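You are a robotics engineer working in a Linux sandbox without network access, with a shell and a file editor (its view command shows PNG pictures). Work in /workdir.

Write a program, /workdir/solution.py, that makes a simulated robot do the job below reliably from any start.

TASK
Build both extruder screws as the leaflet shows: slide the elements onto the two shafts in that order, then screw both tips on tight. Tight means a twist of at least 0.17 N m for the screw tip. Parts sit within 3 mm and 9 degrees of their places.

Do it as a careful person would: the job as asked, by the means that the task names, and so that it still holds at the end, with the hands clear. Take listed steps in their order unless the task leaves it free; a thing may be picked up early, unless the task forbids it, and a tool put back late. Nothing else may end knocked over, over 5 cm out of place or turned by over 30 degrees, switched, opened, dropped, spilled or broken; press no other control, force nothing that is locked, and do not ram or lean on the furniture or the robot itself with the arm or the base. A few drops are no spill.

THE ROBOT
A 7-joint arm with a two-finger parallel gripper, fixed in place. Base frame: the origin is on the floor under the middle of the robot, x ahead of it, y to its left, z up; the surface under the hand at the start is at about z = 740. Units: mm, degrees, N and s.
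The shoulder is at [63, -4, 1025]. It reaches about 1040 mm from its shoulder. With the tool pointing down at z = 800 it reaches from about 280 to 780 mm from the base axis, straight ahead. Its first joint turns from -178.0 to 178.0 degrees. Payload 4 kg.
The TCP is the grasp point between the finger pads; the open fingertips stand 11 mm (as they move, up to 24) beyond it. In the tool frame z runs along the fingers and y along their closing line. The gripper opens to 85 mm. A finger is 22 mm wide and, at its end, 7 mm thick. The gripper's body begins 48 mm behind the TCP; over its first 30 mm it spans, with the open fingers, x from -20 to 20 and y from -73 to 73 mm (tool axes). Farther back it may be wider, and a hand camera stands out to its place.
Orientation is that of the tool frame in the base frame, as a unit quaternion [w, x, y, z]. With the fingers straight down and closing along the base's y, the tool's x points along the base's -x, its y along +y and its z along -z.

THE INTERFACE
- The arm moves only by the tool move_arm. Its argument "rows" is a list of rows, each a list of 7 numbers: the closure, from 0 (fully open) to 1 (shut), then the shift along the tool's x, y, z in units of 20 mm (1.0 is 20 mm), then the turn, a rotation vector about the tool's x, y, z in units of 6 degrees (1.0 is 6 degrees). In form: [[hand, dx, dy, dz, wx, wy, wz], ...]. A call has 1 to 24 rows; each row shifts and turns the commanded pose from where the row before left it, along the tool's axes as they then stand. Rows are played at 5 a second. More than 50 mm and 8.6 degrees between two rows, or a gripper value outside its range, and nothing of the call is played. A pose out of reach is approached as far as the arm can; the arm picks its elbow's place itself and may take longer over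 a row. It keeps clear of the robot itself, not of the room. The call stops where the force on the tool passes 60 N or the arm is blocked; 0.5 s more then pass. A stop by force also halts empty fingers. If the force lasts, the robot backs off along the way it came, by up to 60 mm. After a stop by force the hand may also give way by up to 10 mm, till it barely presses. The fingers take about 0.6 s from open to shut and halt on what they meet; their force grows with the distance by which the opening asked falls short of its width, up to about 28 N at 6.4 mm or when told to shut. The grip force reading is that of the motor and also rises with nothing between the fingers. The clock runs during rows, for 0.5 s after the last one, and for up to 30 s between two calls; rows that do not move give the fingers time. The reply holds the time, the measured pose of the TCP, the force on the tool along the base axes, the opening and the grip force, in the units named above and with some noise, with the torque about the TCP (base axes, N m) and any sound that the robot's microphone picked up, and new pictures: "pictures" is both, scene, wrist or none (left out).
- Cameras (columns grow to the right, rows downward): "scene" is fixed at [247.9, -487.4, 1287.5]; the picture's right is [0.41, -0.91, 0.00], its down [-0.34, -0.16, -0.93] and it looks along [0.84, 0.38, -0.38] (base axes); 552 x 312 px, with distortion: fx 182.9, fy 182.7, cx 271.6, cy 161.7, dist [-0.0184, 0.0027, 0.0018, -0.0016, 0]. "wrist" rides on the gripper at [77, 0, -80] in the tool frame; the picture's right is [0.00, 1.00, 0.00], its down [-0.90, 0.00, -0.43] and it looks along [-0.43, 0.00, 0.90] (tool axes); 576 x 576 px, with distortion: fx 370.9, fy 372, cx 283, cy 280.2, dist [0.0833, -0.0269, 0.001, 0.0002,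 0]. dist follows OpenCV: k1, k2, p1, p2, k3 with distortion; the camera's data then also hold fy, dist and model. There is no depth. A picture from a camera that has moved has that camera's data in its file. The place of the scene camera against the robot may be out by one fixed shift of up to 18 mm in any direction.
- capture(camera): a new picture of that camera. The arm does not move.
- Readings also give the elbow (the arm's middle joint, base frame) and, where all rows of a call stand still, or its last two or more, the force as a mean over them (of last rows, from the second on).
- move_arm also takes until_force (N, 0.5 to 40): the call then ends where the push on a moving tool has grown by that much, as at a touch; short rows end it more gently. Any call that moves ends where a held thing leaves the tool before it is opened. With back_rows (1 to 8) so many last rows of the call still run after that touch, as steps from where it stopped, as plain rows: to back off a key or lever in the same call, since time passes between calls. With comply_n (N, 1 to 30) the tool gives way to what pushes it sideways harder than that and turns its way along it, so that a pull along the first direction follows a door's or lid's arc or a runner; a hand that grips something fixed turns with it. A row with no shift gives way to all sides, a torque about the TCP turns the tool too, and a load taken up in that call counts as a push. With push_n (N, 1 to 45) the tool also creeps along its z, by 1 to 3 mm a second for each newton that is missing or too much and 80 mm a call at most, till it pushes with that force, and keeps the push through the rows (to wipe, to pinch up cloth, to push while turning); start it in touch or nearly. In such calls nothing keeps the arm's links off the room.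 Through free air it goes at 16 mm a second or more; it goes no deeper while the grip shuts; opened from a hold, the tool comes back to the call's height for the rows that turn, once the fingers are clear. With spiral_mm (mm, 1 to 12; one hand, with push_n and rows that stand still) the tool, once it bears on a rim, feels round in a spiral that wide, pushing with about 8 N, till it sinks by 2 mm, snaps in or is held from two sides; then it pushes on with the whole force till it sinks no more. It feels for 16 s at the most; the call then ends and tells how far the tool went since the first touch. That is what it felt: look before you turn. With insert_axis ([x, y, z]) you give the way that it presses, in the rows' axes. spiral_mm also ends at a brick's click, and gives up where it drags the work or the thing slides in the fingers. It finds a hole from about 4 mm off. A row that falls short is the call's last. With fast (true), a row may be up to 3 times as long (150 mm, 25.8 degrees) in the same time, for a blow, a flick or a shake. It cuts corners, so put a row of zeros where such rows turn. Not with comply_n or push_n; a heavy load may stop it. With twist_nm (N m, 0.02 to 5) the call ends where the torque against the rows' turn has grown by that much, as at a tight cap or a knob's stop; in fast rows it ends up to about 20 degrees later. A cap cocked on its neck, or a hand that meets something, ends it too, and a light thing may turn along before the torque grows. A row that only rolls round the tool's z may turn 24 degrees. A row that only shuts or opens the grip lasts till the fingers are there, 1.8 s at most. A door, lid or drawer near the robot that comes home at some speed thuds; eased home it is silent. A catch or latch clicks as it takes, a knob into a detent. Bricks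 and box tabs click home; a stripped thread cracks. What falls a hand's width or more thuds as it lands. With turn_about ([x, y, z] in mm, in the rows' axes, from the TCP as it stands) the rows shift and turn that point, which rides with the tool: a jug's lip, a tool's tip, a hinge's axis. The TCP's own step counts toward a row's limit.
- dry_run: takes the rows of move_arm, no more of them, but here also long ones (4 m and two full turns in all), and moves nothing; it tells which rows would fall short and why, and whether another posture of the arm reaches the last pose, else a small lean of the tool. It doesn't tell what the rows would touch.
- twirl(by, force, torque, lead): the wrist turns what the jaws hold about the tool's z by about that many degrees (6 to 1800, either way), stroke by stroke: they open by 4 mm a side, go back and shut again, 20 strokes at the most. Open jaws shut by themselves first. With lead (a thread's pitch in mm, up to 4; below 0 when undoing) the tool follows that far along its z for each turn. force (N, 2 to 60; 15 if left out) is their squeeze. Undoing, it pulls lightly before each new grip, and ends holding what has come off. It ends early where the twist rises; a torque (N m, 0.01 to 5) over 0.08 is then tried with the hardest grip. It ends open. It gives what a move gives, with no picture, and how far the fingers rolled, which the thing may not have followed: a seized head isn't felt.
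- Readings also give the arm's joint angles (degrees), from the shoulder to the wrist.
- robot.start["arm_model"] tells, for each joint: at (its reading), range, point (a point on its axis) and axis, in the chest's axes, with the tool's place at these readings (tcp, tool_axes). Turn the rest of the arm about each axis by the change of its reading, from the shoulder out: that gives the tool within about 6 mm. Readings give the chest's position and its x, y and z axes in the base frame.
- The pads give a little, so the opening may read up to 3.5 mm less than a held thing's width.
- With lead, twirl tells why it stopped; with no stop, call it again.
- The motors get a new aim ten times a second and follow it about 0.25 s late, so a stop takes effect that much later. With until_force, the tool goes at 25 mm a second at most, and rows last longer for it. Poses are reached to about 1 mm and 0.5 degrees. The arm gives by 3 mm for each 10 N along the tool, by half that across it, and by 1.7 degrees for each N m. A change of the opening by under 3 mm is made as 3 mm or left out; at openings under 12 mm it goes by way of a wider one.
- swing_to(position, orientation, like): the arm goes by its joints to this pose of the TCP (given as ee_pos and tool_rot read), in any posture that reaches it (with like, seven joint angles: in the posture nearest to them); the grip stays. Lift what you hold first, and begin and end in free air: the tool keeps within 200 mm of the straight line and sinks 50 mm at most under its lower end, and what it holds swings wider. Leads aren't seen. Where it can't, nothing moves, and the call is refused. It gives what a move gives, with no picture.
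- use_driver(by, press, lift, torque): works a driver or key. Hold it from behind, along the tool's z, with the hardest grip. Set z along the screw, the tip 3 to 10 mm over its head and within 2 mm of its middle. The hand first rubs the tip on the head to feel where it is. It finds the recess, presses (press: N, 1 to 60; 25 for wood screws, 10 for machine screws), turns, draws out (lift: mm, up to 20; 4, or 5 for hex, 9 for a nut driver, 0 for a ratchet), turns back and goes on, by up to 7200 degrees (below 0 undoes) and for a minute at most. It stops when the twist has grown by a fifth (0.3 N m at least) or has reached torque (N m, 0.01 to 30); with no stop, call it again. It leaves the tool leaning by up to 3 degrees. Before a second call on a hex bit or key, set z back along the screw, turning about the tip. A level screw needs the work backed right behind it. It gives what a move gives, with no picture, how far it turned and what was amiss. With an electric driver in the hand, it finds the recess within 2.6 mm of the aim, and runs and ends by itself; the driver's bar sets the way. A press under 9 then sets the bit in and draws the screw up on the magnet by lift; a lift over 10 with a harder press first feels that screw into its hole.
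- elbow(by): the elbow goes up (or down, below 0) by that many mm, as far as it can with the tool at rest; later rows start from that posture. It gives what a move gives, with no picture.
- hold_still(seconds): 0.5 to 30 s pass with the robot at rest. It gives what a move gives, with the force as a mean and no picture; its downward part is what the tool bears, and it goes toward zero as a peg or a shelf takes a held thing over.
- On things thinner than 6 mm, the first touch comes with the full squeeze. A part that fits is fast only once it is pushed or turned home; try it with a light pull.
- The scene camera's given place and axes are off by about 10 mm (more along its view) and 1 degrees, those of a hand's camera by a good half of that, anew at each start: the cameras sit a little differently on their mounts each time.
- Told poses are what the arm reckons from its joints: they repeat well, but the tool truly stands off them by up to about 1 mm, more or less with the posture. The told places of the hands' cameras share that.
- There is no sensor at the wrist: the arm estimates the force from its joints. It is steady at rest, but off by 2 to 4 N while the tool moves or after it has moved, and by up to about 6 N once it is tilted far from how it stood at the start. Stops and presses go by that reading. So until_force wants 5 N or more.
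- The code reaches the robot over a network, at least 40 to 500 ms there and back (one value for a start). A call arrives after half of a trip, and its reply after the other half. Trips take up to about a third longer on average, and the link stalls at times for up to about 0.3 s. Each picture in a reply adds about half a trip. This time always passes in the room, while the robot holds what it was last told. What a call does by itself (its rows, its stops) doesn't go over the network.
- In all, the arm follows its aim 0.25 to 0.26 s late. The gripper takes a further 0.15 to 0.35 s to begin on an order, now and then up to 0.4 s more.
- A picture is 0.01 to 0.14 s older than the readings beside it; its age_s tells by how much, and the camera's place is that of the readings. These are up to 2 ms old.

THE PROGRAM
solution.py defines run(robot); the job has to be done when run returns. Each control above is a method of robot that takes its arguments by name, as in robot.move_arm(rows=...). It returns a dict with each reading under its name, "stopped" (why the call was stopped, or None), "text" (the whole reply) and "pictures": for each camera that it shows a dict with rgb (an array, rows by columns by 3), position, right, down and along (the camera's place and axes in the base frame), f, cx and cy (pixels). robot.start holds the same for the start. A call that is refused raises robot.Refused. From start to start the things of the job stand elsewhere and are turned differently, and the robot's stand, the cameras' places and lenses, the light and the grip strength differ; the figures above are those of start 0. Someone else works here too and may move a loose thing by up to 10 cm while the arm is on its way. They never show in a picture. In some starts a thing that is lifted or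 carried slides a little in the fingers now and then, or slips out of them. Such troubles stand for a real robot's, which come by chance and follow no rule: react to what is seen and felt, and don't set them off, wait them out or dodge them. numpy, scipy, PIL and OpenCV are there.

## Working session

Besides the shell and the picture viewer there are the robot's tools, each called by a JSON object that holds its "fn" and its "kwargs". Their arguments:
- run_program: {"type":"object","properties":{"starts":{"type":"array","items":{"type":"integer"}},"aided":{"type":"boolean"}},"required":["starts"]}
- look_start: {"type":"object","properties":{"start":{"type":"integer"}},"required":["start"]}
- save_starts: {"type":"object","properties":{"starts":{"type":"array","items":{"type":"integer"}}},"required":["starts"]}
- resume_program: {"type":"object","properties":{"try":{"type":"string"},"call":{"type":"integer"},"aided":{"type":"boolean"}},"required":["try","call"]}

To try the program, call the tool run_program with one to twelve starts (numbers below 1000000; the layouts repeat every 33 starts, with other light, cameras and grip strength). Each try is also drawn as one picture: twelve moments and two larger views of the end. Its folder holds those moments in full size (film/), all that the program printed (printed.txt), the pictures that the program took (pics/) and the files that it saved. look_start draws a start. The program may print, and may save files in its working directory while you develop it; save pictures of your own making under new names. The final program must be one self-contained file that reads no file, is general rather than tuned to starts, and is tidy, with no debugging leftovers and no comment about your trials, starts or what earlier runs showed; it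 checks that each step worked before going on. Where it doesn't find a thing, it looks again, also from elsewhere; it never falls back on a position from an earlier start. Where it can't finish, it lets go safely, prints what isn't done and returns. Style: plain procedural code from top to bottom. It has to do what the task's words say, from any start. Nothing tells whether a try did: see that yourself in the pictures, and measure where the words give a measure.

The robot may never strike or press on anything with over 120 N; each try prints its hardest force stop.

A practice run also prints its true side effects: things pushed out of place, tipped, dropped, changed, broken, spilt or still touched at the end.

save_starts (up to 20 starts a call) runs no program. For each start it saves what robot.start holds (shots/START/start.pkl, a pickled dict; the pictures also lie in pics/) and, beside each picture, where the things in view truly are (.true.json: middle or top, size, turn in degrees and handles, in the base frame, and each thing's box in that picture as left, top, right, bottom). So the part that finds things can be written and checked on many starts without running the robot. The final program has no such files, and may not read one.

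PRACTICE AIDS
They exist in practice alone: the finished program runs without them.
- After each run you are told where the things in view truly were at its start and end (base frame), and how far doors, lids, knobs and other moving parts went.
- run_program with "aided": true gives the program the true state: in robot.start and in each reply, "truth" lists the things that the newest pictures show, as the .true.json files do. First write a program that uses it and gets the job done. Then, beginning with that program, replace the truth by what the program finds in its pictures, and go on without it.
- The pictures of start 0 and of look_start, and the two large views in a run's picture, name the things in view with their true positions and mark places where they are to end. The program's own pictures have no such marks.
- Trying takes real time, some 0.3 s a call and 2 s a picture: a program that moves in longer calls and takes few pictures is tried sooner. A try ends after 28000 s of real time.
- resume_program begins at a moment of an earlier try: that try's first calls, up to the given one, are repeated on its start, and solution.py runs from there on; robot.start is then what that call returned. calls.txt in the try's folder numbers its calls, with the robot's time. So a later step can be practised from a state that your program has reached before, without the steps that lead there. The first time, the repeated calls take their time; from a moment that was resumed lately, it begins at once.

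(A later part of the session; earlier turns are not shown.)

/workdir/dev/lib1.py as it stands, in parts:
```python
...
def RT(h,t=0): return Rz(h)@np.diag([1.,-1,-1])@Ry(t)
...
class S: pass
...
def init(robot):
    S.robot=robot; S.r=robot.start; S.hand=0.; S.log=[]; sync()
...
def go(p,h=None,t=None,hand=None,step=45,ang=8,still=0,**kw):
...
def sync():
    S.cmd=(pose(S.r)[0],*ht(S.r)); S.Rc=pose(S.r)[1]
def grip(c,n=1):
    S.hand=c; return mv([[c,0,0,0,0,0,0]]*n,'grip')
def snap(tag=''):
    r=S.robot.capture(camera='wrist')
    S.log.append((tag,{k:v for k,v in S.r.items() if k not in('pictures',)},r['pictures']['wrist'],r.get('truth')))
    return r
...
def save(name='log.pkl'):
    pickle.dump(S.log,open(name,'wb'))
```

```bash
cd /workdir; ls; ls dev runs; cat dev/geo.py; cat dev/lib1.py; cat dev/t2.py; cat dev/mont.py
```

```text
dev
m_s0.png
m_s12.png
m_s24.png
m_w0.png
m_w18.png
m_w27.png
m_w9.png
pics
runs
shots
solution.py
start0
stats.py
v.png
v2.png
dev:
cal2.pkl
geo.py
lib0.py
lib1.py
mont.py
pp.sh
t1.py
t2.py

runs:
003_start2
004_start2
005_start2
006_start2
007_start2
008_start2
009_start2
010_start2
011_start2
012_start2
013_start2
import numpy as np, cv2, pickle
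from scipy.spatial.transform import Rotation as Ro
from scipy.optimize import least_squares
def quatR(q): return Ro.from_quat([q[1],q[2],q[3],q[0]]).as_matrix()
def camRp(pic,c=np.zeros(6)):
    R=np.array([pic['right'],pic['down'],pic['along']]).T
    u,_,vt=np.linalg.svd(R);R=u@vt
    return R@Ro.from_rotvec(c[3:6],degrees=True).as_matrix(), np.array(pic['position'])+R@c[:3]
def K(pic): return np.array([[pic['f'],0,pic['cx']],[0,pic['fy'],pic['cy']],[0,0,1]])
def proj(pic,P,c=np.zeros(6)):
    R,p=camRp(pic,c); q=(np.asarray(P,float)-p)@R
    x=q[...,0]/q[...,2];y=q[...,1]/q[...,2];r2=x*x+y*y
    k1,k2,p1,p2,k3=pic['dist']
    e=c[6:] if len(c)>6 else np.zeros(5)
    g=1+(k1+e[4])*r2+k2*r2*r2
    xd=x*g+2*p1*x*y+p2*(r2+2*x*x);yd=y*g+p1*(r2+2*y*y)+2*p2*x*y
    return np.stack([(pic['f']+e[0])*xd+pic['cx']+e[2],(pic['fy']+e[1])*yd+pic['cy']+e[3]],-1)
def rays(pic,uv,c=np.zeros(6)):
    R,p=camRp(pic,c)
    n=cv2.undistortPoints(np.asarray(uv,float).reshape(-1,1,2),K(pic),np.array(pic['dist'])).reshape(-1,2)
    d=np.c_[n,np.ones(len(n))]@R.T
    return p,d/np.linalg.norm(d,axis=1,keepdims=True)
def onz(pic,uv,z,c=np.zeros(6)):
    p,d=rays(pic,uv,c); return p+d*((z-p[2])/d[:,2])[:,None]
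def ortho(pic,cx,cy,z,half,res,c=np.zeros(6)):
    g=np.arange(-half,half+1e-6,res)
    X,Y=np.meshgrid(cx+g,cy+g,indexing='ij')
    uv=proj(pic,np.stack([X,Y,np.full_like(X,z)],-1),c).astype(np.float32)
    return cv2.remap(pic['rgb'],uv[...,0],uv[...,1],cv2.INTER_CUBIC)
def tri(pics,uvs,c=np.zeros(6)):
    A=np.zeros((3,3));b=np.zeros(3)
    for pic,uv in zip(pics,uvs):
        p,d=rays(pic,[uv],c);M=np.eye(3)-np.outer(d[0],d[0]);A+=M;b+=M@p
    return np.linalg.solve(A,b)
import numpy as np, cv2, pickle
from scipy.spatial.transform import Rotation as Ro
def Rz(d): return Ro.from_euler('z',d,degrees=True).as_matrix()
def Ry(d): return Ro.from_euler('y',d,degrees=True).as_matrix()
def RT(h,t=0): return Rz(h)@np.diag([1.,-1,-1])@Ry(t)
def pose(r):
    q=r['tool_rot']
    return np.array(r['ee_pos'],float),Ro.from_quat([q[1],q[2],q[3],q[0]]).as_matrix()
class S: pass
def ht(r):
    p,R=pose(r)
    h=np.degrees(np.arctan2(R[0,1],-R[1,1]))
    ref=r['joint angles'][6]+np.degrees(np.arctan2(p[1],p[0]-60))
    h+=360*np.round((ref-h)/360)
    return h,np.degrees(np.arctan2(R[2,0],-R[2,2]))
def init(robot):
    S.robot=robot; S.r=robot.start; S.hand=0.; S.log=[]; sync()
def show(tag=''):
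    r=S.r
    ex=[l for l in r['text'].split('\n') if l.split(':')[0] not in ('time','ee_pos','tool_rot','ft_force','ft_torque','width','gripper_force','joint angles','elbow','chest position','chest axes',"joints allow a turn about the tool's z of")]
    print(tag,'t',r['time'],r['ee_pos'],np.round(ht(r),1),'F',r['ft_force'],'T',r['ft_torque'],'w',r['width'],r['gripper_force'],np.round(r['joint angles']).astype(int),r['stopped'],ex)
def mv(rows,tag='mv',**kw):
    S.r=S.robot.move_arm(rows=rows,**kw); show(tag); return S.r
def go(p,h=None,t=None,hand=None,step=45,ang=8,still=0,**kw):
    p0,h0,t0=S.cmd; R0=RT(h0,t0); p=np.array(p,float)
    if h is None:h=h0
    if t is None:t=t0
    if hand is not None:S.hand=hand
    n=int(max(1,np.ceil(np.linalg.norm(p-p0)/step),np.ceil(np.hypot(h-h0,t-t0)/ang)))
    rows=[];Rc=S.Rc
    for i in range(1,n+1):
        Rn=RT(h0+(h-h0)*i/n,t0+(t-t0)*i/n)
        rows.append([float(S.hand),*map(float,Rc.T@(p-p0)/n/20),*map(float,Ro.from_matrix(Rc.T@Rn).as_rotvec(degrees=True)/6)])
        Rc=Rn
    rows+=[[float(S.hand),0,0,0,0,0,0]]*still
    S.cmd=(p,h,t);S.Rc=Rc
    for i in range(0,len(rows),24):
        S.r=S.robot.move_arm(rows=rows[i:i+24],**kw)
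        if S.r['stopped'] or 'out of reach' in S.r['text']: sync(); break
    show('go %s %.1f %.1f err %s->'%(np.round(p,1),h,t,np.round(S.r['ee_pos']-p,1)))
    return S.r
def sync():
    S.cmd=(pose(S.r)[0],*ht(S.r)); S.Rc=pose(S.r)[1]
def grip(c,n=1):
    S.hand=c; return mv([[c,0,0,0,0,0,0]]*n,'grip')
def snap(tag=''):
    r=S.robot.capture(camera='wrist')
    S.log.append((tag,{k:v for k,v in S.r.items() if k not in('pictures',)},r['pictures']['wrist'],r.get('truth')))
    return r
def view(target,h,t,dist,up=10,tag=''):
    R=RT(h,t); a=np.radians(-25.5+up)
    go(np.array(target)-R@(np.array([77,0,-80])+dist*np.array([np.sin(a),0,np.cos(a)])),h,t,still=3); return snap(tag)
def save(name='log.pkl'):
    pickle.dump(S.log,open(name,'wb'))
import sys; sys.path.insert(0,'dev')
from geo import *; from mont import mont
L=pickle.load(open('runs/005_start2/log.pkl','rb'))
P=[l[2] for l in L]
def dot(pic,X,c):
    o=ortho(pic,X[0],X[1],X[2],8,0.25,c).astype(float)
    g=np.arange(-8,8.01,.25); GX,GY=np.meshgrid(g,g,indexing='ij')
    ch=(o[...,0]-o[...,1])/(o.sum(-1)+10)
    k=np.hypot(*np.meshgrid(np.arange(-22,23),np.arange(-22,23)))*.25
    T=np.clip((4-k)/1+.5,0,1).astype(np.float32)
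    r=cv2.matchTemplate(ch.astype(np.float32),T,cv2.TM_CCOEFF_NORMED)
    i,j=np.unravel_index(r.argmax(),r.shape)
    if min(i,j)==0 or max(i,j)==len(r)-1 or r.max()<.8: return None,o
    di=(r[i-1,j]-r[i+1,j])/(2*(r[i-1,j]+r[i+1,j]-2*r[i,j]));dj=(r[i,j-1]-r[i,j+1])/(2*(r[i,j-1]+r[i,j+1]-2*r[i,j]))
    return proj(pic,X+np.array([(i+di-10)*.25,(j+dj-10)*.25,0]),c),o
D=np.array([[557,-134,757],[557,32,757],[623,-134,757],[623,32,757.]])
c=np.zeros(6)
for it in range(4):
    obs=[];ims=[]
    for i,pic in enumerate(P[:18]):
        for k in range(4):
            uv,o=dot(pic,D[k],c); ims.append(o.astype(np.uint8)[...,::-1].copy())
            if uv is not None: obs.append((i,k,uv))
    def res(x): return np.concatenate([proj(P[i],x[6:].reshape(4,3)[k],x[:6])-uv for i,k,uv in obs])
    s=least_squares(res,np.r_[c,D.ravel()],loss='soft_l1',f_scale=.5)
    c=s.x[:6];D=s.x[6:].reshape(4,3)
    print(len(obs),np.round(c,2),np.round(D,2).tolist(),s.fun.std())
r=s.fun.reshape(-1,2)
for i in range(18): print(i,np.round([r[n] for n,o in enumerate(obs) if o[0]==i],2).tolist())
def res2(x): return np.concatenate([proj(P[i],x[11:].reshape(4,3)[k],x[:11])-uv for i,k,uv in obs])
s=least_squares(res2,np.r_[c,np.zeros(5),D.ravel()]); print(np.round(s.x,2),s.fun.std())
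pickle.dump((c,D),open('dev/cal2.pkl','wb'))
mont(ims,'v.png',12,1.5)
import sys,cv2,numpy as np
def mont(files,out,cols=3,scale=1,crop=None,rot=False):
    L=[]
    for f in files:
        a=cv2.imread(f) if isinstance(f,str) else f
        if crop: a=a[crop[1]:crop[3],crop[0]:crop[2]]
        if rot: a=a[::-1,::-1]
        a=cv2.resize(a,None,fx=scale,fy=scale,interpolation=cv2.INTER_CUBIC if scale>1 else cv2.INTER_AREA)
        if isinstance(f,str): cv2.putText(a,f.split('/')[-1][:-4],(3,14),0,0.5,(0,255,255),1)
        L.append(a)
    while len(L)%cols: L.append(np.zeros_like(L[0]))
    cv2.imwrite(out,np.vstack([np.hstack(L[i:i+cols]) for i in range(0,len(L),cols)]))
if __name__=='__main__':
    mont(sys.argv[4:],sys.argv[1],int(sys.argv[2]),float(sys.argv[3]))
```

```bash
cd /workdir; cat solution.py | tail -80; cat shots/0/pics/*wrist.true.json | head -100; ls shots/0 shots/0/pics
```

```text
def RT(h,t=0): return Rz(h)@np.diag([1.,-1,-1])@Ry(t)
def pose(r):
    q=r['tool_rot']
    return np.array(r['ee_pos'],float),Ro.from_quat([q[1],q[2],q[3],q[0]]).as_matrix()
class S: pass
def ht(r):
    p,R=pose(r)
    h=np.degrees(np.arctan2(R[0,1],-R[1,1]))
    ref=r['joint angles'][6]+np.degrees(np.arctan2(p[1],p[0]-60))
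    h+=360*np.round((ref-h)/360)
    return h,np.degrees(np.arctan2(R[2,0],-R[2,2]))
def init(robot):
    S.robot=robot; S.r=robot.start; S.hand=0.; S.log=[]; sync()
def show(tag=''):
    r=S.r
    ex=[l for l in r['text'].split('\n') if l.split(':')[0] not in ('time','ee_pos','tool_rot','ft_force','ft_torque','width','gripper_force','joint angles','elbow','chest position','chest axes',"joints allow a turn about the tool's z of")]
    print(tag,'t',r['time'],r['ee_pos'],np.round(ht(r),1),'F',r['ft_force'],'T',r['ft_torque'],'w',r['width'],r['gripper_force'],np.round(r['joint angles']).astype(int),r['stopped'],ex)
def mv(rows,tag='mv',**kw):
    S.r=S.robot.move_arm(rows=rows,**kw); show(tag); return S.r
def go(p,h=None,t=None,hand=None,step=45,ang=8,still=0,**kw):
    p0,h0,t0=S.cmd; R0=RT(h0,t0); p=np.array(p,float)
    if h is None:h=h0
    if t is None:t=t0
    if hand is not None:S.hand=hand
    n=int(max(1,np.ceil(np.linalg.norm(p-p0)/step),np.ceil(np.hypot(h-h0,t-t0)/ang)))
    rows=[];Rc=S.Rc
    for i in range(1,n+1):
        Rn=RT(h0+(h-h0)*i/n,t0+(t-t0)*i/n)
        rows.append([float(S.hand),*map(float,Rc.T@(p-p0)/n/20),*map(float,Ro.from_matrix(Rc.T@Rn).as_rotvec(degrees=True)/6)])
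        Rc=Rn
    rows+=[[float(S.hand),0,0,0,0,0,0]]*still
    S.cmd=(p,h,t);S.Rc=Rc
    for i in range(0,len(rows),24):
        S.r=S.robot.move_arm(rows=rows[i:i+24],**kw)
        if S.r['stopped'] or 'out of reach' in S.r['text']: sync(); break
    show('go %s %.1f %.1f err %s->'%(np.round(p,1),h,t,np.round(S.r['ee_pos']-p,1)))
    return S.r
def sync():
    S.cmd=(pose(S.r)[0],*ht(S.r)); S.Rc=pose(S.r)[1]
def grip(c,n=1):
    S.hand=c; return mv([[c,0,0,0,0,0,0]]*n,'grip')
def snap(tag=''):
    r=S.robot.capture(camera='wrist')
    S.log.append((tag,{k:v for k,v in S.r.items() if k not in('pictures',)},r['pictures']['wrist'],r.get('truth')))
    return r
def view(target,h,t,dist,up=10,tag=''):
    R=RT(h,t); a=np.radians(-25.5+up)
    go(np.array(target)-R@(np.array([77,0,-80])+dist*np.array([np.sin(a),0,np.cos(a)])),h,t,still=3); return snap(tag)
def save(name='log.pkl'):
    pickle.dump(S.log,open(name,'wb'))
def yaw():
    for t in S.r.get('truth',[]):
        if np.hypot(t['centre'][0]-S.r['ee_pos'][0],t['centre'][1]-S.r['ee_pos'][1])<40: return t['yaw']
_show=show
def show(tag=''): pass
def run(robot):
    init(robot); S.hand=.55
    snap()
    p=np.array([590.,-5,949.5])
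    def trial(name,dz=0,ang=8,ox=0,oy=0,span=96,c=1,**kw):
        S.hand=.5
        def at(h): return p+RT(h)@np.array([ox,oy,0])+[0,0,dz]
        go(p+[0,0,dz],span/2,0,still=2); grip(c,2)
        if ox or oy: go(at(span/2),step=2)
        n=int(np.ceil(abs(span)/ang))
        rows=[]
        for i in range(n):
            h0=span/2-span*i/n;h1=span/2-span*(i+1)/n
            rows.append([c,*map(float,RT(h0).T@(at(h1)-at(h0))/20),0,0,span/n/6])
        mv(rows,**kw); S.cmd=(at(-span/2),-span/2,0); S.Rc=RT(-span/2)
        if S.r['stopped']: sync()
        _show(name); print('   yaw',yaw())
        go(p+[0,0,dz],step=2)
        grip(.5)
    trial('undo',span=-70)
    for w in (22.5,22,21,20,19,18,17,16,0):
        trial('w%s'%w,c=1-w/85)
    trial('oy12',oy=12)
    trial('oy18',oy=18)
    trial('oy24',oy=24)
{"time_s": 0.0, "things": [{"name": "conveying element", "centre": [577.0, 146.0, 753.0], "size": [29.0, 29.0, 26.0], "yaw": -73.0, "tilt": 0, "foot_top_z": [740.0, 766.0], "box": [169, 323, 196, 349]}, {"name": "kneading block", "centre": [509.0, 79.0, 750.0], "size": [29.0, 29.0, 20.0], "yaw": 66.0, "tilt": 0, "foot_top_z": [740.0, 760.0], "box": [112, 279, 140, 305]}, {"name": "reverse element", "centre": [558.0, 296.0, 747.0], "size": [29.0, 29.0, 14.0], "yaw": 42.0, "tilt": 0, "foot_top_z": [740.0, 754.0], "box": [282, 310, 304, 333]}, {"name": "conveying element", "centre": [617.0, 392.0, 753.0], "size": [29.0, 29.0, 26.0], "yaw": 20.0, "tilt": 0, "foot_top_z": [740.0, 766.0], "box": [348, 346, 372, 374]}, {"name": "mixing element", "centre": [772.0, 278.0, 748.0], "size": [29.0, 29.0, 16.0], "yaw": -178.0, "tilt": 0, "foot_top_z": [740.0, 756.0], "box": [270, 427, 289, 449]}, {"name": "kneading block", "centre": [715.0, 39.0, 750.0], "size": [29.0, 29.0, 20.0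], "yaw": -53.0, "tilt": 0, "foot_top_z": [740.0, 760.0]}, {"name": "conveying element", "centre": [658.0, 181.0, 753.0], "size": [29.0, 29.0, 26.0], "yaw": -160.0, "tilt": 0, "foot_top_z": [740.0, 766.0], "box": [202, 368, 225, 397]}, {"name": "conveying element", "centre": [758.0, -195.0, 753.0], "size": [29.0, 29.0, 26.0], "yaw": -96.0, "tilt": 0, "foot_top_z": [740.0, 766.0]}, {"name": "kneading block", "centre": [712.0, -46.0, 750.0], "size": [29.0, 29.0, 20.0], "yaw": 178.0, "tilt": 0, "foot_top_z": [740.0, 760.0]}, {"name": "reverse element", "centre": [612.0, -364.0, 747.0], "size": [29.0, 29.0, 14.0], "yaw": 12.0, "tilt": 0, "foot_top_z": [740.0, 754.0]}, {"name": "conveying element", "centre": [682.0, -113.0, 753.0], "size": [29.0, 29.0, 26.0], "yaw": 168.0, "tilt": 0, "foot_top_z": [740.0, 766.0], "box": [-7, 384, 24, 414]}, {"name": "mixing element", "centre": [455.0, -29.0, 748.0], "size": [29.0, 29.0, 16.0], "yaw": -31.0, "tilt": 0, "foot_top_z": [740.0, 756.0], "box": [9, 236, 44, 264]}, {"name": "kneading block", "centre": [513.0, -117.0, 750.0], "size": [29.0, 29.0, 20.0], "yaw": -150.0, "tilt": 0, "foot_top_z": [740.0, 760.0]}, {"name": "conveying element", "centre": [695.0, -184.0, 753.0], "size": [29.0, 29.0, 26.0], "yaw": -19.0, "tilt": 0, "foot_top_z": [740.0, 766.0]}, {"name": "screw tip", "centre": [722.0, 174.0, 754.0], "size": [24.0, 24.0, 28.0], "yaw": -36.0, "tilt": 0, "foot_top_z": [740.0, 768.0], "box": [203, 404, 221, 426]}, {"name": "screw tip", "centre": [419.0, -172.0, 754.0], "size": [24.0, 24.0, 28.0], "yaw": 140.0, "tilt": 0, "foot_top_z": [740.0, 768.0]}]}shots/0:
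pics
start.pkl

shots/0/pics:
000_scene.json
000_scene.png
000_scene.true.json
000_wrist.json
000_wrist.png
000_wrist.true.json
```

View /workdir/start0/pics/000_scene.png

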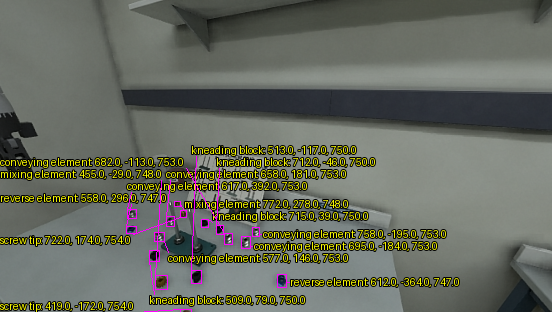

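View /workdir/start0/pics/000_wrist.png

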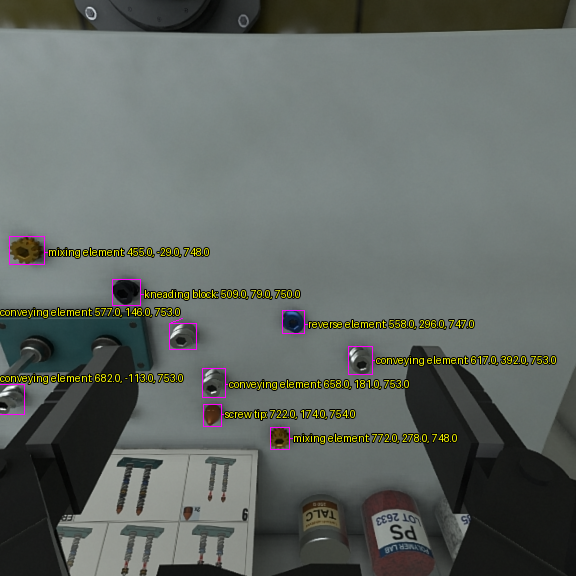

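```bash
cd /workdir; python3 -c "
import pickle,numpy as np
for s in range(33):
    d=pickle.load(open(f'shots/{s}/start.pkl','rb'))
    print(s,d['ee_pos'],np.round(d['tool_rot'],2),np.round(d['joint angles']).astype(int),d['chest position'], np.round(d['pictures']['scene']['position']),np.round(d['pictures']['scene']['along'],2))
print(d.keys()); print(d['arm_model']); print(d['text'])
"; ls runs/005_start2 runs/005_start2/pics runs/004_start2/pics
```

```text
0 [365.3, 279.0, 1100.8] [0. 0. 1. 0.] [ 38  14  -5  80   1  86 137] [-0.0, 0.0, 1025.0] [ 248. -487. 1288.] [ 0.84  0.38 -0.38]
1 [382.2, -287.3, 1124.8] [ 0. -0.  1.  0.] [ -28   16   20   73   -6   91 -133] [0.1, 0.1, 1024.8] [  46.  626. 1438.] [-0.11 -0.73 -0.67]
2 [410.5, -122.0, 1127.4] [ 0. -0.  1. -0.] [  17    8   44   84   -6   89 -154] [-0.0, 0.1, 1024.7] [  78. -496. 1444.] [ 0.86  0.13 -0.49]
3 [417.4, 191.7, 1077.8] [0. 0. 1. 0.] [ -3  18 -43  85  12  82 140] [-0.1, 0.0, 1024.9] [ 245. -634. 1445.] [ 0.76  0.47 -0.46]
4 [336.1, 169.7, 1131.5] [0. 0. 1. 0.] [ 21   2 -10  89   0  89 148] [0.1, 0.0, 1024.8] [  79.  648. 1445.] [ 0.89 -0.05 -0.46]
5 [441.0, -130.1, 1098.7] [0. 0. 1. 0.] [   9   13   36   84   -8   86 -152] [0.0, -0.2, 1024.8] [ 390.  485. 1432.] [-0.32 -0.45 -0.83]
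6 [522.1, 151.0, 1083.2] [ 0. -0.  1.  0.] [ -7  30 -46  68  21  90 146] [-0.1, -0.1, 1024.7] [ 246.  638. 1443.] [ 0.78 -0.35 -0.53]
7 [447.1, -108.4, 1132.9] [ 0. -0.  1.  0.] [   8   13   32   78   -7   92 -157] [-0.1, -0.3, 1024.8] [ 403. -623. 1281.] [ 0.09  0.81 -0.58]
8 [427.2, 123.9, 1138.5] [ 0. -0.  1.  0.] [-25  19 -62  77  16  94 145] [0.0, -0.0, 1024.8] [ 246. -493. 1441.] [ 0.78  0.21 -0.58]
9 [419.2, -109.3, 1144.8] [0. 0. 1. 0.] [  19   10   45   80   -7   93 -155] [0.1, 0.1, 1025.0] [ 238.  633. 1438.] [ 0.55 -0.51 -0.66]
10 [477.8, 42.1, 1080.8] [0. 0. 1. 0.] [-40  36 -83  81  35  93 141] [-0.1, -0.1, 1024.8] [ 399.  479. 1274.] [-0.02 -0.63 -0.77]
11 [447.9, -105.9, 1128.7] [ 0. -0.  1.  0.] [   9   12   32   78   -7   91 -157] [0.2, 0.1, 1024.7] [ 407. -474. 1281.] [ 0.22  0.78 -0.58]
12 [445.2, -114.2, 1108.7] [ 0. -0.  1.  0.] [   8   13   32   82   -7   87 -156] [-0.0, 0.0, 1024.7] [  77.  640. 1283.] [ 0.8  -0.29 -0.52]
13 [383.9, 252.1, 1131.6] [-0. -0.  1.  0.] [ 37  13  -1  76   0  91 142] [-0.1, -0.0, 1024.8] [ 246. -484. 1287.] [ 0.79  0.47 -0.4 ]
14 [358.6, -264.6, 1170.5] [0. 0. 1. 0.] [ -32   12   13   70   -3   98 -136] [0.1, 0.1, 1025.0] [ 246. -638. 1443.] [ 0.77  0.36 -0.52]
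15 [445.9, -114.1, 1080.0] [ 0. -0.  1. -0.] [   9   13   33   87   -7   82 -156] [-0.1, -0.0, 1024.7] [ 219. -624. 1280.] [-0.03  0.8  -0.6 ]
16 [353.3, 129.3, 1154.2] [0. 0. 1. 0.] [ 11   1 -13  85   0  93 156] [0.0, -0.0, 1024.8] [ 422.  484. 1440.] [ 0.65 -0.48 -0.59]
17 [402.0, -223.4, 1134.3] [0. 0. 1. 0.] [ -16   13   23   76   -5   92 -141] [0.1, -0.1, 1024.7] [ 399.  477. 1276.] [-0.03 -0.7  -0.72]
18 [352.2, -295.7, 1157.7] [0. 0. 1. 0.] [ -35   14   14   70   -4   96 -131] [0.1, 0.0, 1024.8] [  71.  477. 1288.] [ 0.62 -0.69 -0.37]
19 [273.5, 258.2, 1171.6] [ 0. -0.  1.  0.] [ 50   3  -1  80   0  97 130] [0.1, 0.1, 1024.7] [ 405.  474. 1280.] [ 0.15 -0.79 -0.59]
20 [390.7, -242.6, 1105.6] [ 0.  0.  1. -0.] [ -20   13   21   81   -5   87 -139] [-0.0, 0.2, 1024.9] [ 407.  474. 1281.] [ 0.22 -0.79 -0.57]
21 [324.6, 357.0, 1068.1] [-0.  0.  1.  0.] [ 55  18   2  80  -1  82 127] [0.1, -0.2, 1024.9] [  52. -624. 1440.] [ 0.05  0.79 -0.61]
22 [426.9, -153.2, 1144.5] [ 0. -0.  1.  0.] [  -9   11   18   76   -4   93 -153] [0.1, -0.1, 1025.0] [  53.  623. 1441.] [ 0.1  -0.82 -0.57]
23 [421.0, -283.9, 1089.9] [-0.  0.  1. -0.] [ -26   20   19   74   -6   87 -136] [0.0, 0.1, 1025.0] [ 228. -637. 1431.] [ 0.26  0.4  -0.88]
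24 [269.5, -325.7, 1113.2] [ 0. -0.  1.  0.] [ -57   10    0   83    0   87 -122] [-0.0, -0.3, 1024.7] [ 230.  475. 1281.] [ 0.31 -0.76 -0.57]
25 [341.9, -157.5, 1164.5] [ 0. -0.  1. -0.] [ -20    1   10   84    0   95 -150] [-0.2, 0.1, 1024.8] [ 393.  476. 1438.] [-0.22 -0.72 -0.66]
26 [382.3, 237.3, 1152.4] [0. 0. 1. 0.] [ 30  12  -8  73   2  95 142] [-0.0, 0.1, 1024.7] [ 408. -474. 1281.] [ 0.25  0.77 -0.58]
27 [368.6, 74.0, 1163.6] [ 0. -0.  1.  0.] [115 -20  75  86  19  99 143] [0.1, 0.1, 1024.8] [  55.  472. 1442.] [ 0.15 -0.83 -0.54]
28 [436.7, -143.2, 1111.8] [ 0. -0.  1.  0.] [   2   13   31   81   -6   88 -152] [-0.1, -0.1, 1024.7] [  75. -507. 1439.] [ 0.74 -0.21 -0.63]
29 [375.8, 5.2, 1166.2] [ 0. -0.  1.  0.] [109 -28  69  86  27 104 144] [-0.1, -0.1, 1024.7] [ 242. -482. 1283.] [ 0.66  0.54 -0.52]
30 [482.3, 250.4, 1067.7] [0. 0. 1. 0.] [ 18  27 -22  70  10  85 142] [-0.2, 0.1, 1024.8] [ 223. -621. 1284.] [ 0.1   0.87 -0.49]
31 [335.4, -258.3, 1104.3] [0. 0. 1. 0.] [ -38    9    6   86   -1   85 -136] [-0.1, -0.0, 1025.0] [  79. -642. 1287.] [ 0.89  0.25 -0.38]
32 [376.0, -10.0, 1170.5] [ 0. -0.  1.  0.] [-116  -27  -72   82  -26  106 -140] [0.1, 0.1, 1024.6] [ 227. -472. 1284.] [ 0.21  0.85 -0.49]
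dict_keys(['stopped', 'text', 'time', 'ee_pos', 'tool_rot', 'ft_force', 'ft_torque', 'width', 'gripper_force', 'joint angles', 'elbow', 'chest position', 'chest axes', 'pictures', 'arm_model'])
{'at': [-116.52, -26.64, -71.51, 81.74, -26.23, 105.64, -140.41], 'range': [[-175.0, 175.0], [-126.0, 126.0], [-175.0, 175.0], [2.0, 145.0], [-175.0, 175.0], [-117.0, 117.0], [-175.0, 175.0]], 'point': [[60.0, 0.0, -128.4], [55.2, 2.4, 0.0], [91.6, 89.6, 188.0], [137.9, 178.0, 373.4], [297.1, 54.3, 426.8], [375.9, -10.5, 455.3], [376.0, -10.2, 287.8]], 'axis': [[0.0, 0.0, 1.0], [0.8948, -0.4465, 0.0], [-0.2002, -0.4012, -0.8939], [0.6623, 0.6169, -0.4252], [-0.7433, 0.6124, -0.2692], [0.6358, 0.7719, 0.0004], [0.0001, -0.0006, 1.0]], 'slides': [False, False, False, False, False, False, False], 'tcp': [376.0, -10.1, 145.8], 'tool_axes': [[-1.0, -0.0019, 0.0001], [-0.0019, 1.0, 0.0006], [-0.0001, 0.0006, -1.0]]}
time: 0.0
ee_pos: [376.0, -10.0, 1170.5]
tool_rot: [0.0, -0.001, 1.0, 0.0]
ft_force: [0.0, 0.0, 0.0]
ft_torque: [0.0, 0.0, 0.0]
width: 85.3
gripper_force: 0.1
joint angles: [-116.5, -26.6, -71.5, 81.7, -26.2, 105.6, -140.4]
elbow: [138.1, 178.1, 1397.8]
chest position: [0.1, 0.1, 1024.6]
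chest axes: [[1.0, 0.0004, 0.0], [-0.0004, 1.0, 0.0], [0.0, 0.0, 1.0]]
runs/004_start2/pics:
000_scene.json
000_scene.png
000_wrist.json
000_wrist.png
002_wrist.json
002_wrist.png
004_wrist.json
004_wrist.png
007_wrist.json
007_wrist.png
009_wrist.json
009_wrist.png
013_wrist.json
013_wrist.png
015_wrist.json
015_wrist.png
019_wrist.json
019_wrist.png
022_wrist.json
022_wrist.png
024_wrist.json
024_wrist.png
026_wrist.json
026_wrist.png
030_wrist.json
030_wrist.png
032_wrist.json
032_wrist.png
035_wrist.json
035_wrist.png
037_wrist.json
037_wrist.png
039_wrist.json
039_wrist.png
042_wrist.json
042_wrist.png

runs/005_start2:
calls.txt
film
film.png
log.pkl
pics
printed.txt
solution.py

runs/005_start2/pics:
000_scene.json
000_scene.png
000_wrist.json
000_wrist.png
002_wrist.json
002_wrist.png
005_wrist.json
005_wrist.png
007_wrist.json
007_wrist.png
010_wrist.json
010_wrist.png
012_wrist.json
012_wrist.png
015_wrist.json
015_wrist.png
017_wrist.json
017_wrist.png
020_wrist.json
020_wrist.png
022_wrist.json
022_wrist.png
025_wrist.json
025_wrist.png
027_wrist.json
027_wrist.png
030_wrist.json
030_wrist.png
033_wrist.json
033_wrist.png
035_wrist.json
035_wrist.png
038_wrist.json
038_wrist.png
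040_wrist.json
040_wrist.png
043_wrist.json
043_wrist.png
045_wrist.json
045_wrist.png
049_wrist.json
049_wrist.png
051_wrist.json
051_wrist.png
053_wrist.json
053_wrist.png
059_wrist.json
059_wrist.png
061_wrist.json
061_wrist.png
```

```bash
cd /workdir; python3 dev/mont.py v.png 3 0.9 runs/005_start2/pics/0{02,20,49,53,59,61}_wrist.png; python3 dev/mont.py v2.png 4 0.7 runs/004_start2/pics/0{04,07,09,13,15,19,22,24,26,30,32,35}_wrist.png
```

```text
(no output)
```

View /workdir/v.png

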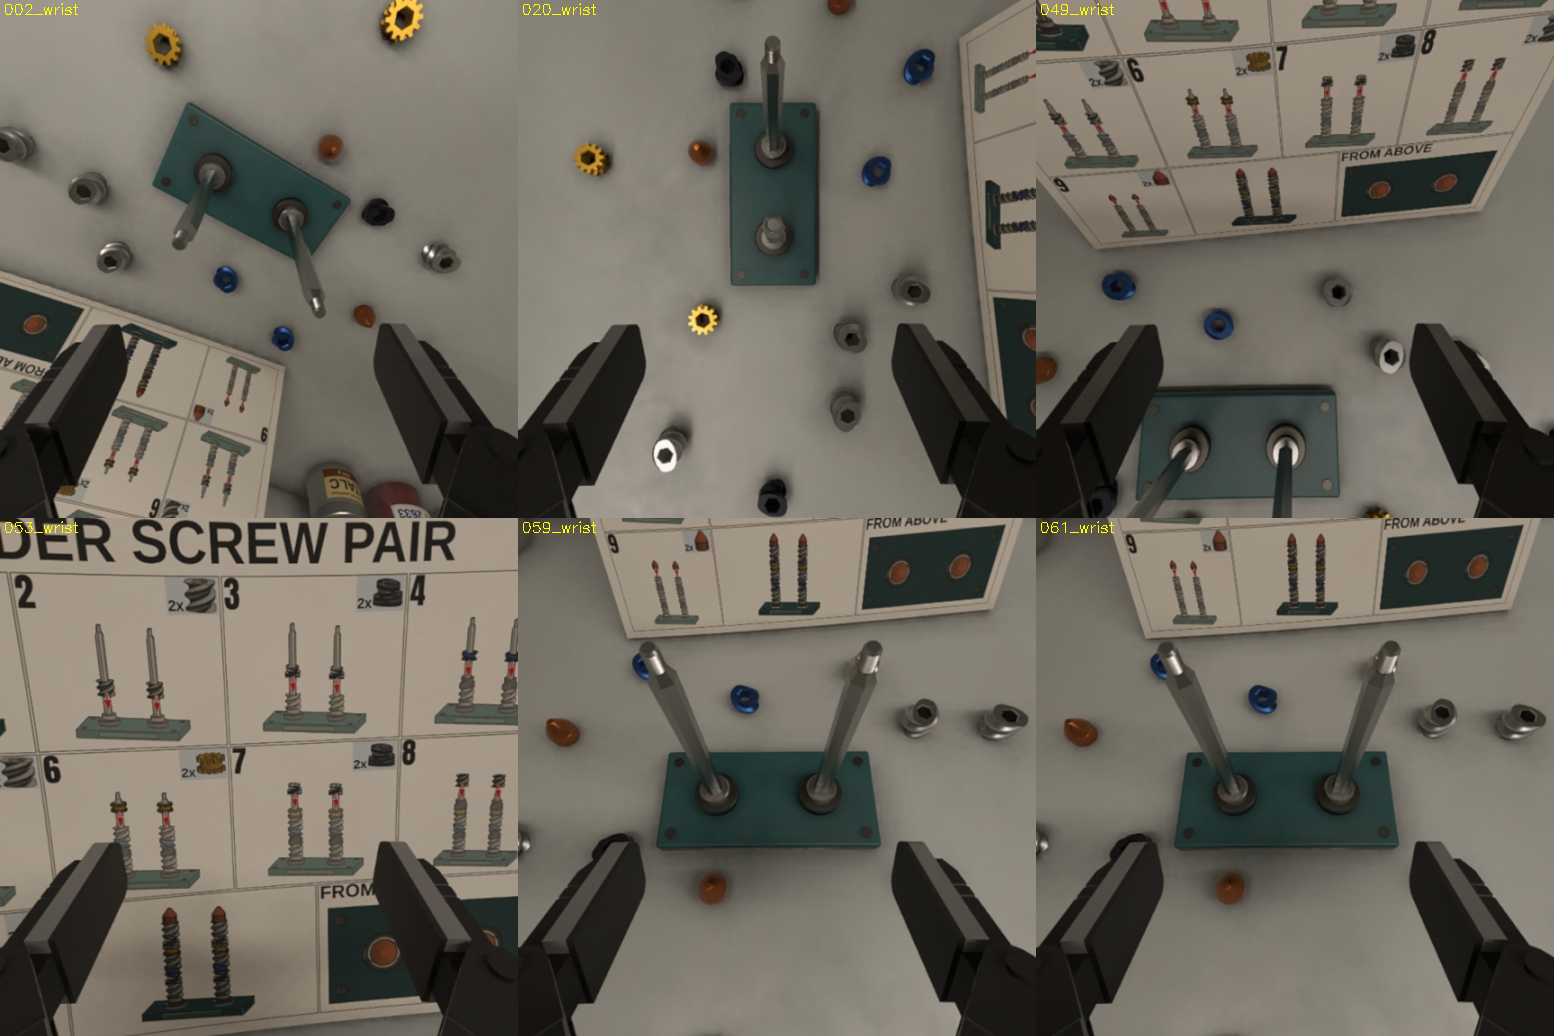

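View /workdir/v2.png

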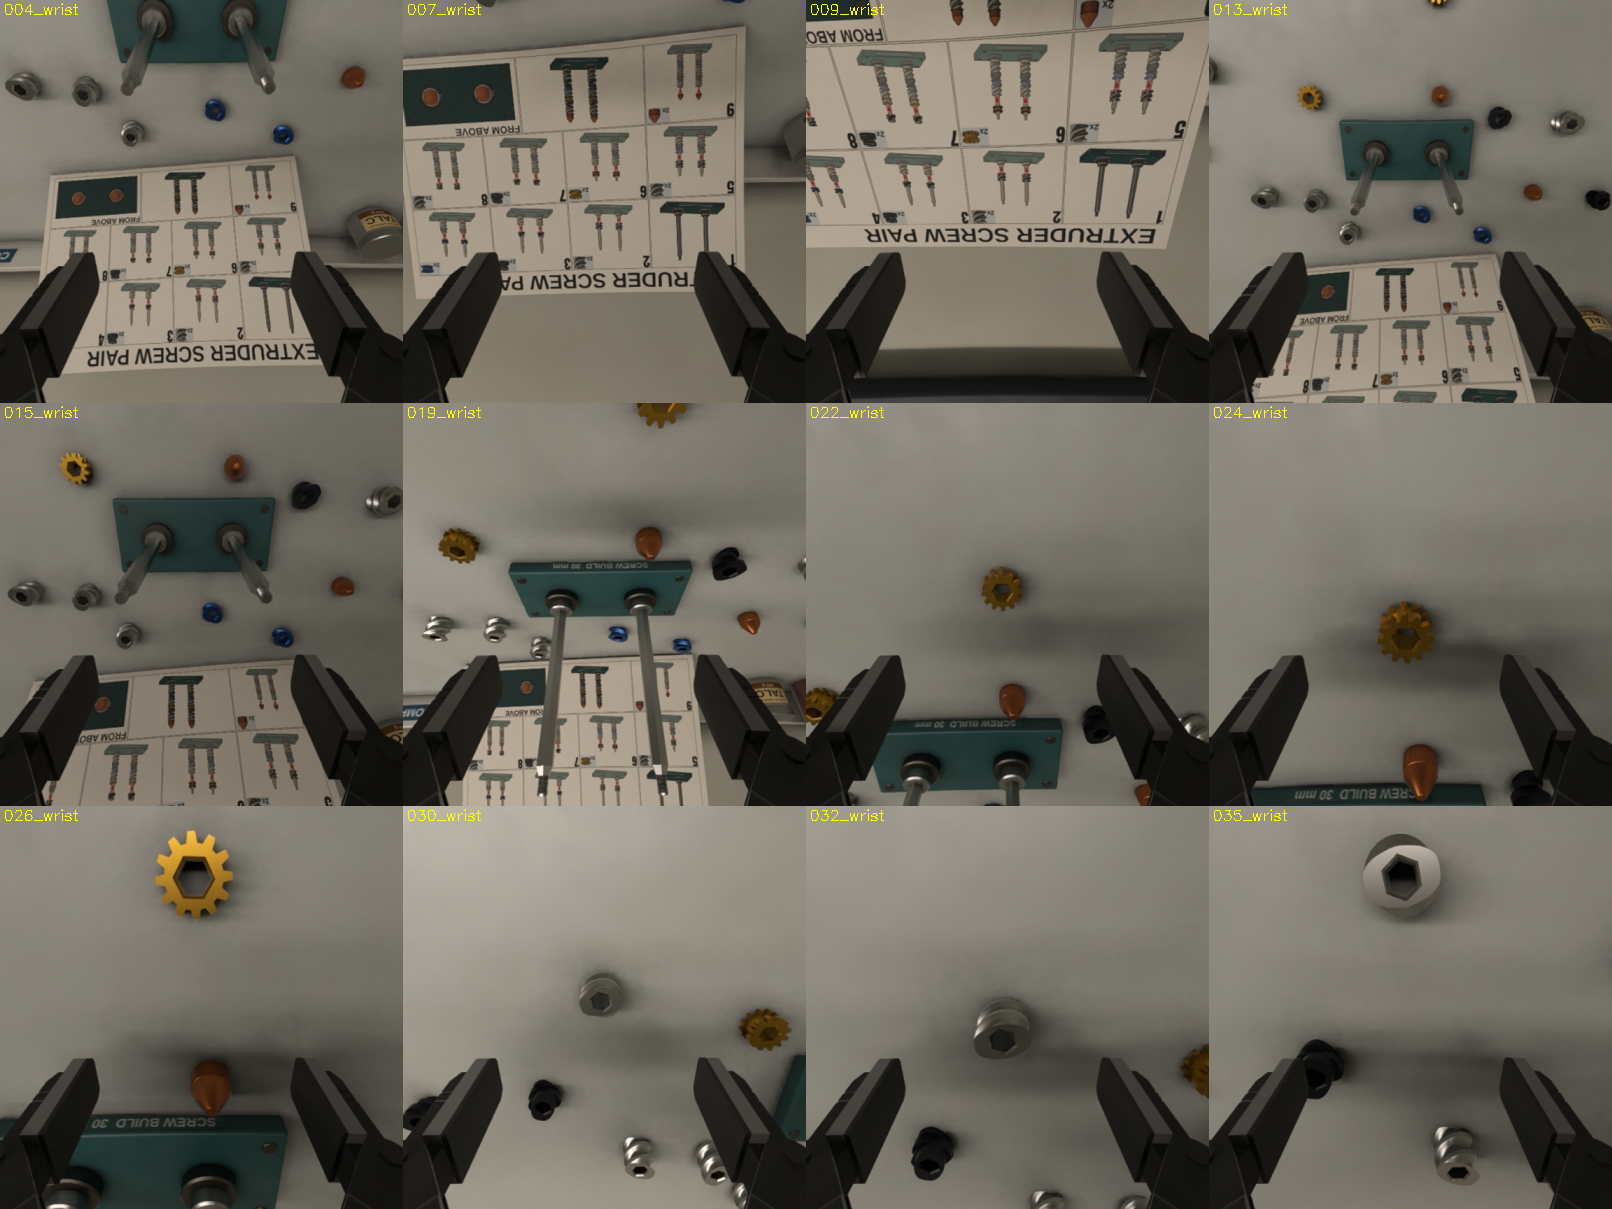

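```bash
cd /workdir; cat > dev/e_survey.py <<'E'
def camgo(az,rad,z,t,swing=False):
    R=RT(az,t); c=np.array([60+rad*np.cos(np.radians(az)),rad*np.sin(np.radians(az)),z])
    p=c-R@np.array([77,0,-80.])
    if swing:
        q=Ro.from_matrix(R).as_quat()
        S.r=S.robot.swing_to(position=p.tolist(),orientation=[q[3],q[0],q[1],q[2]],like=[az,0,0,90,0,60,0]); sync(); _show('swing')
    go(p,az,t,still=2)
    if S.r['stopped'] or 'out of reach' in S.r['text']: _show('BAD')
    snap(('survey',az,rad))
_show=show
def show(tag=''): pass
def run(robot):
    init(robot)
    S.log.append(('start',{k:v for k,v in S.r.items() if k!='pictures'},S.r['pictures']['wrist'],S.r.get('truth')))
    sg=1 if S.r['ee_pos'][1]>0 else -1
    for i,az in enumerate((54,27,0,-27,-54)): camgo(az*sg,320,1160,18,i==0)
    for az in (-48,-24,0,24,48): camgo(az*sg,560,1160,25)
    grip(1,3); _show('shut')
    save()
E
cat dev/lib1.py dev/e_survey.py > solution.py
```

```text
(no output)
```

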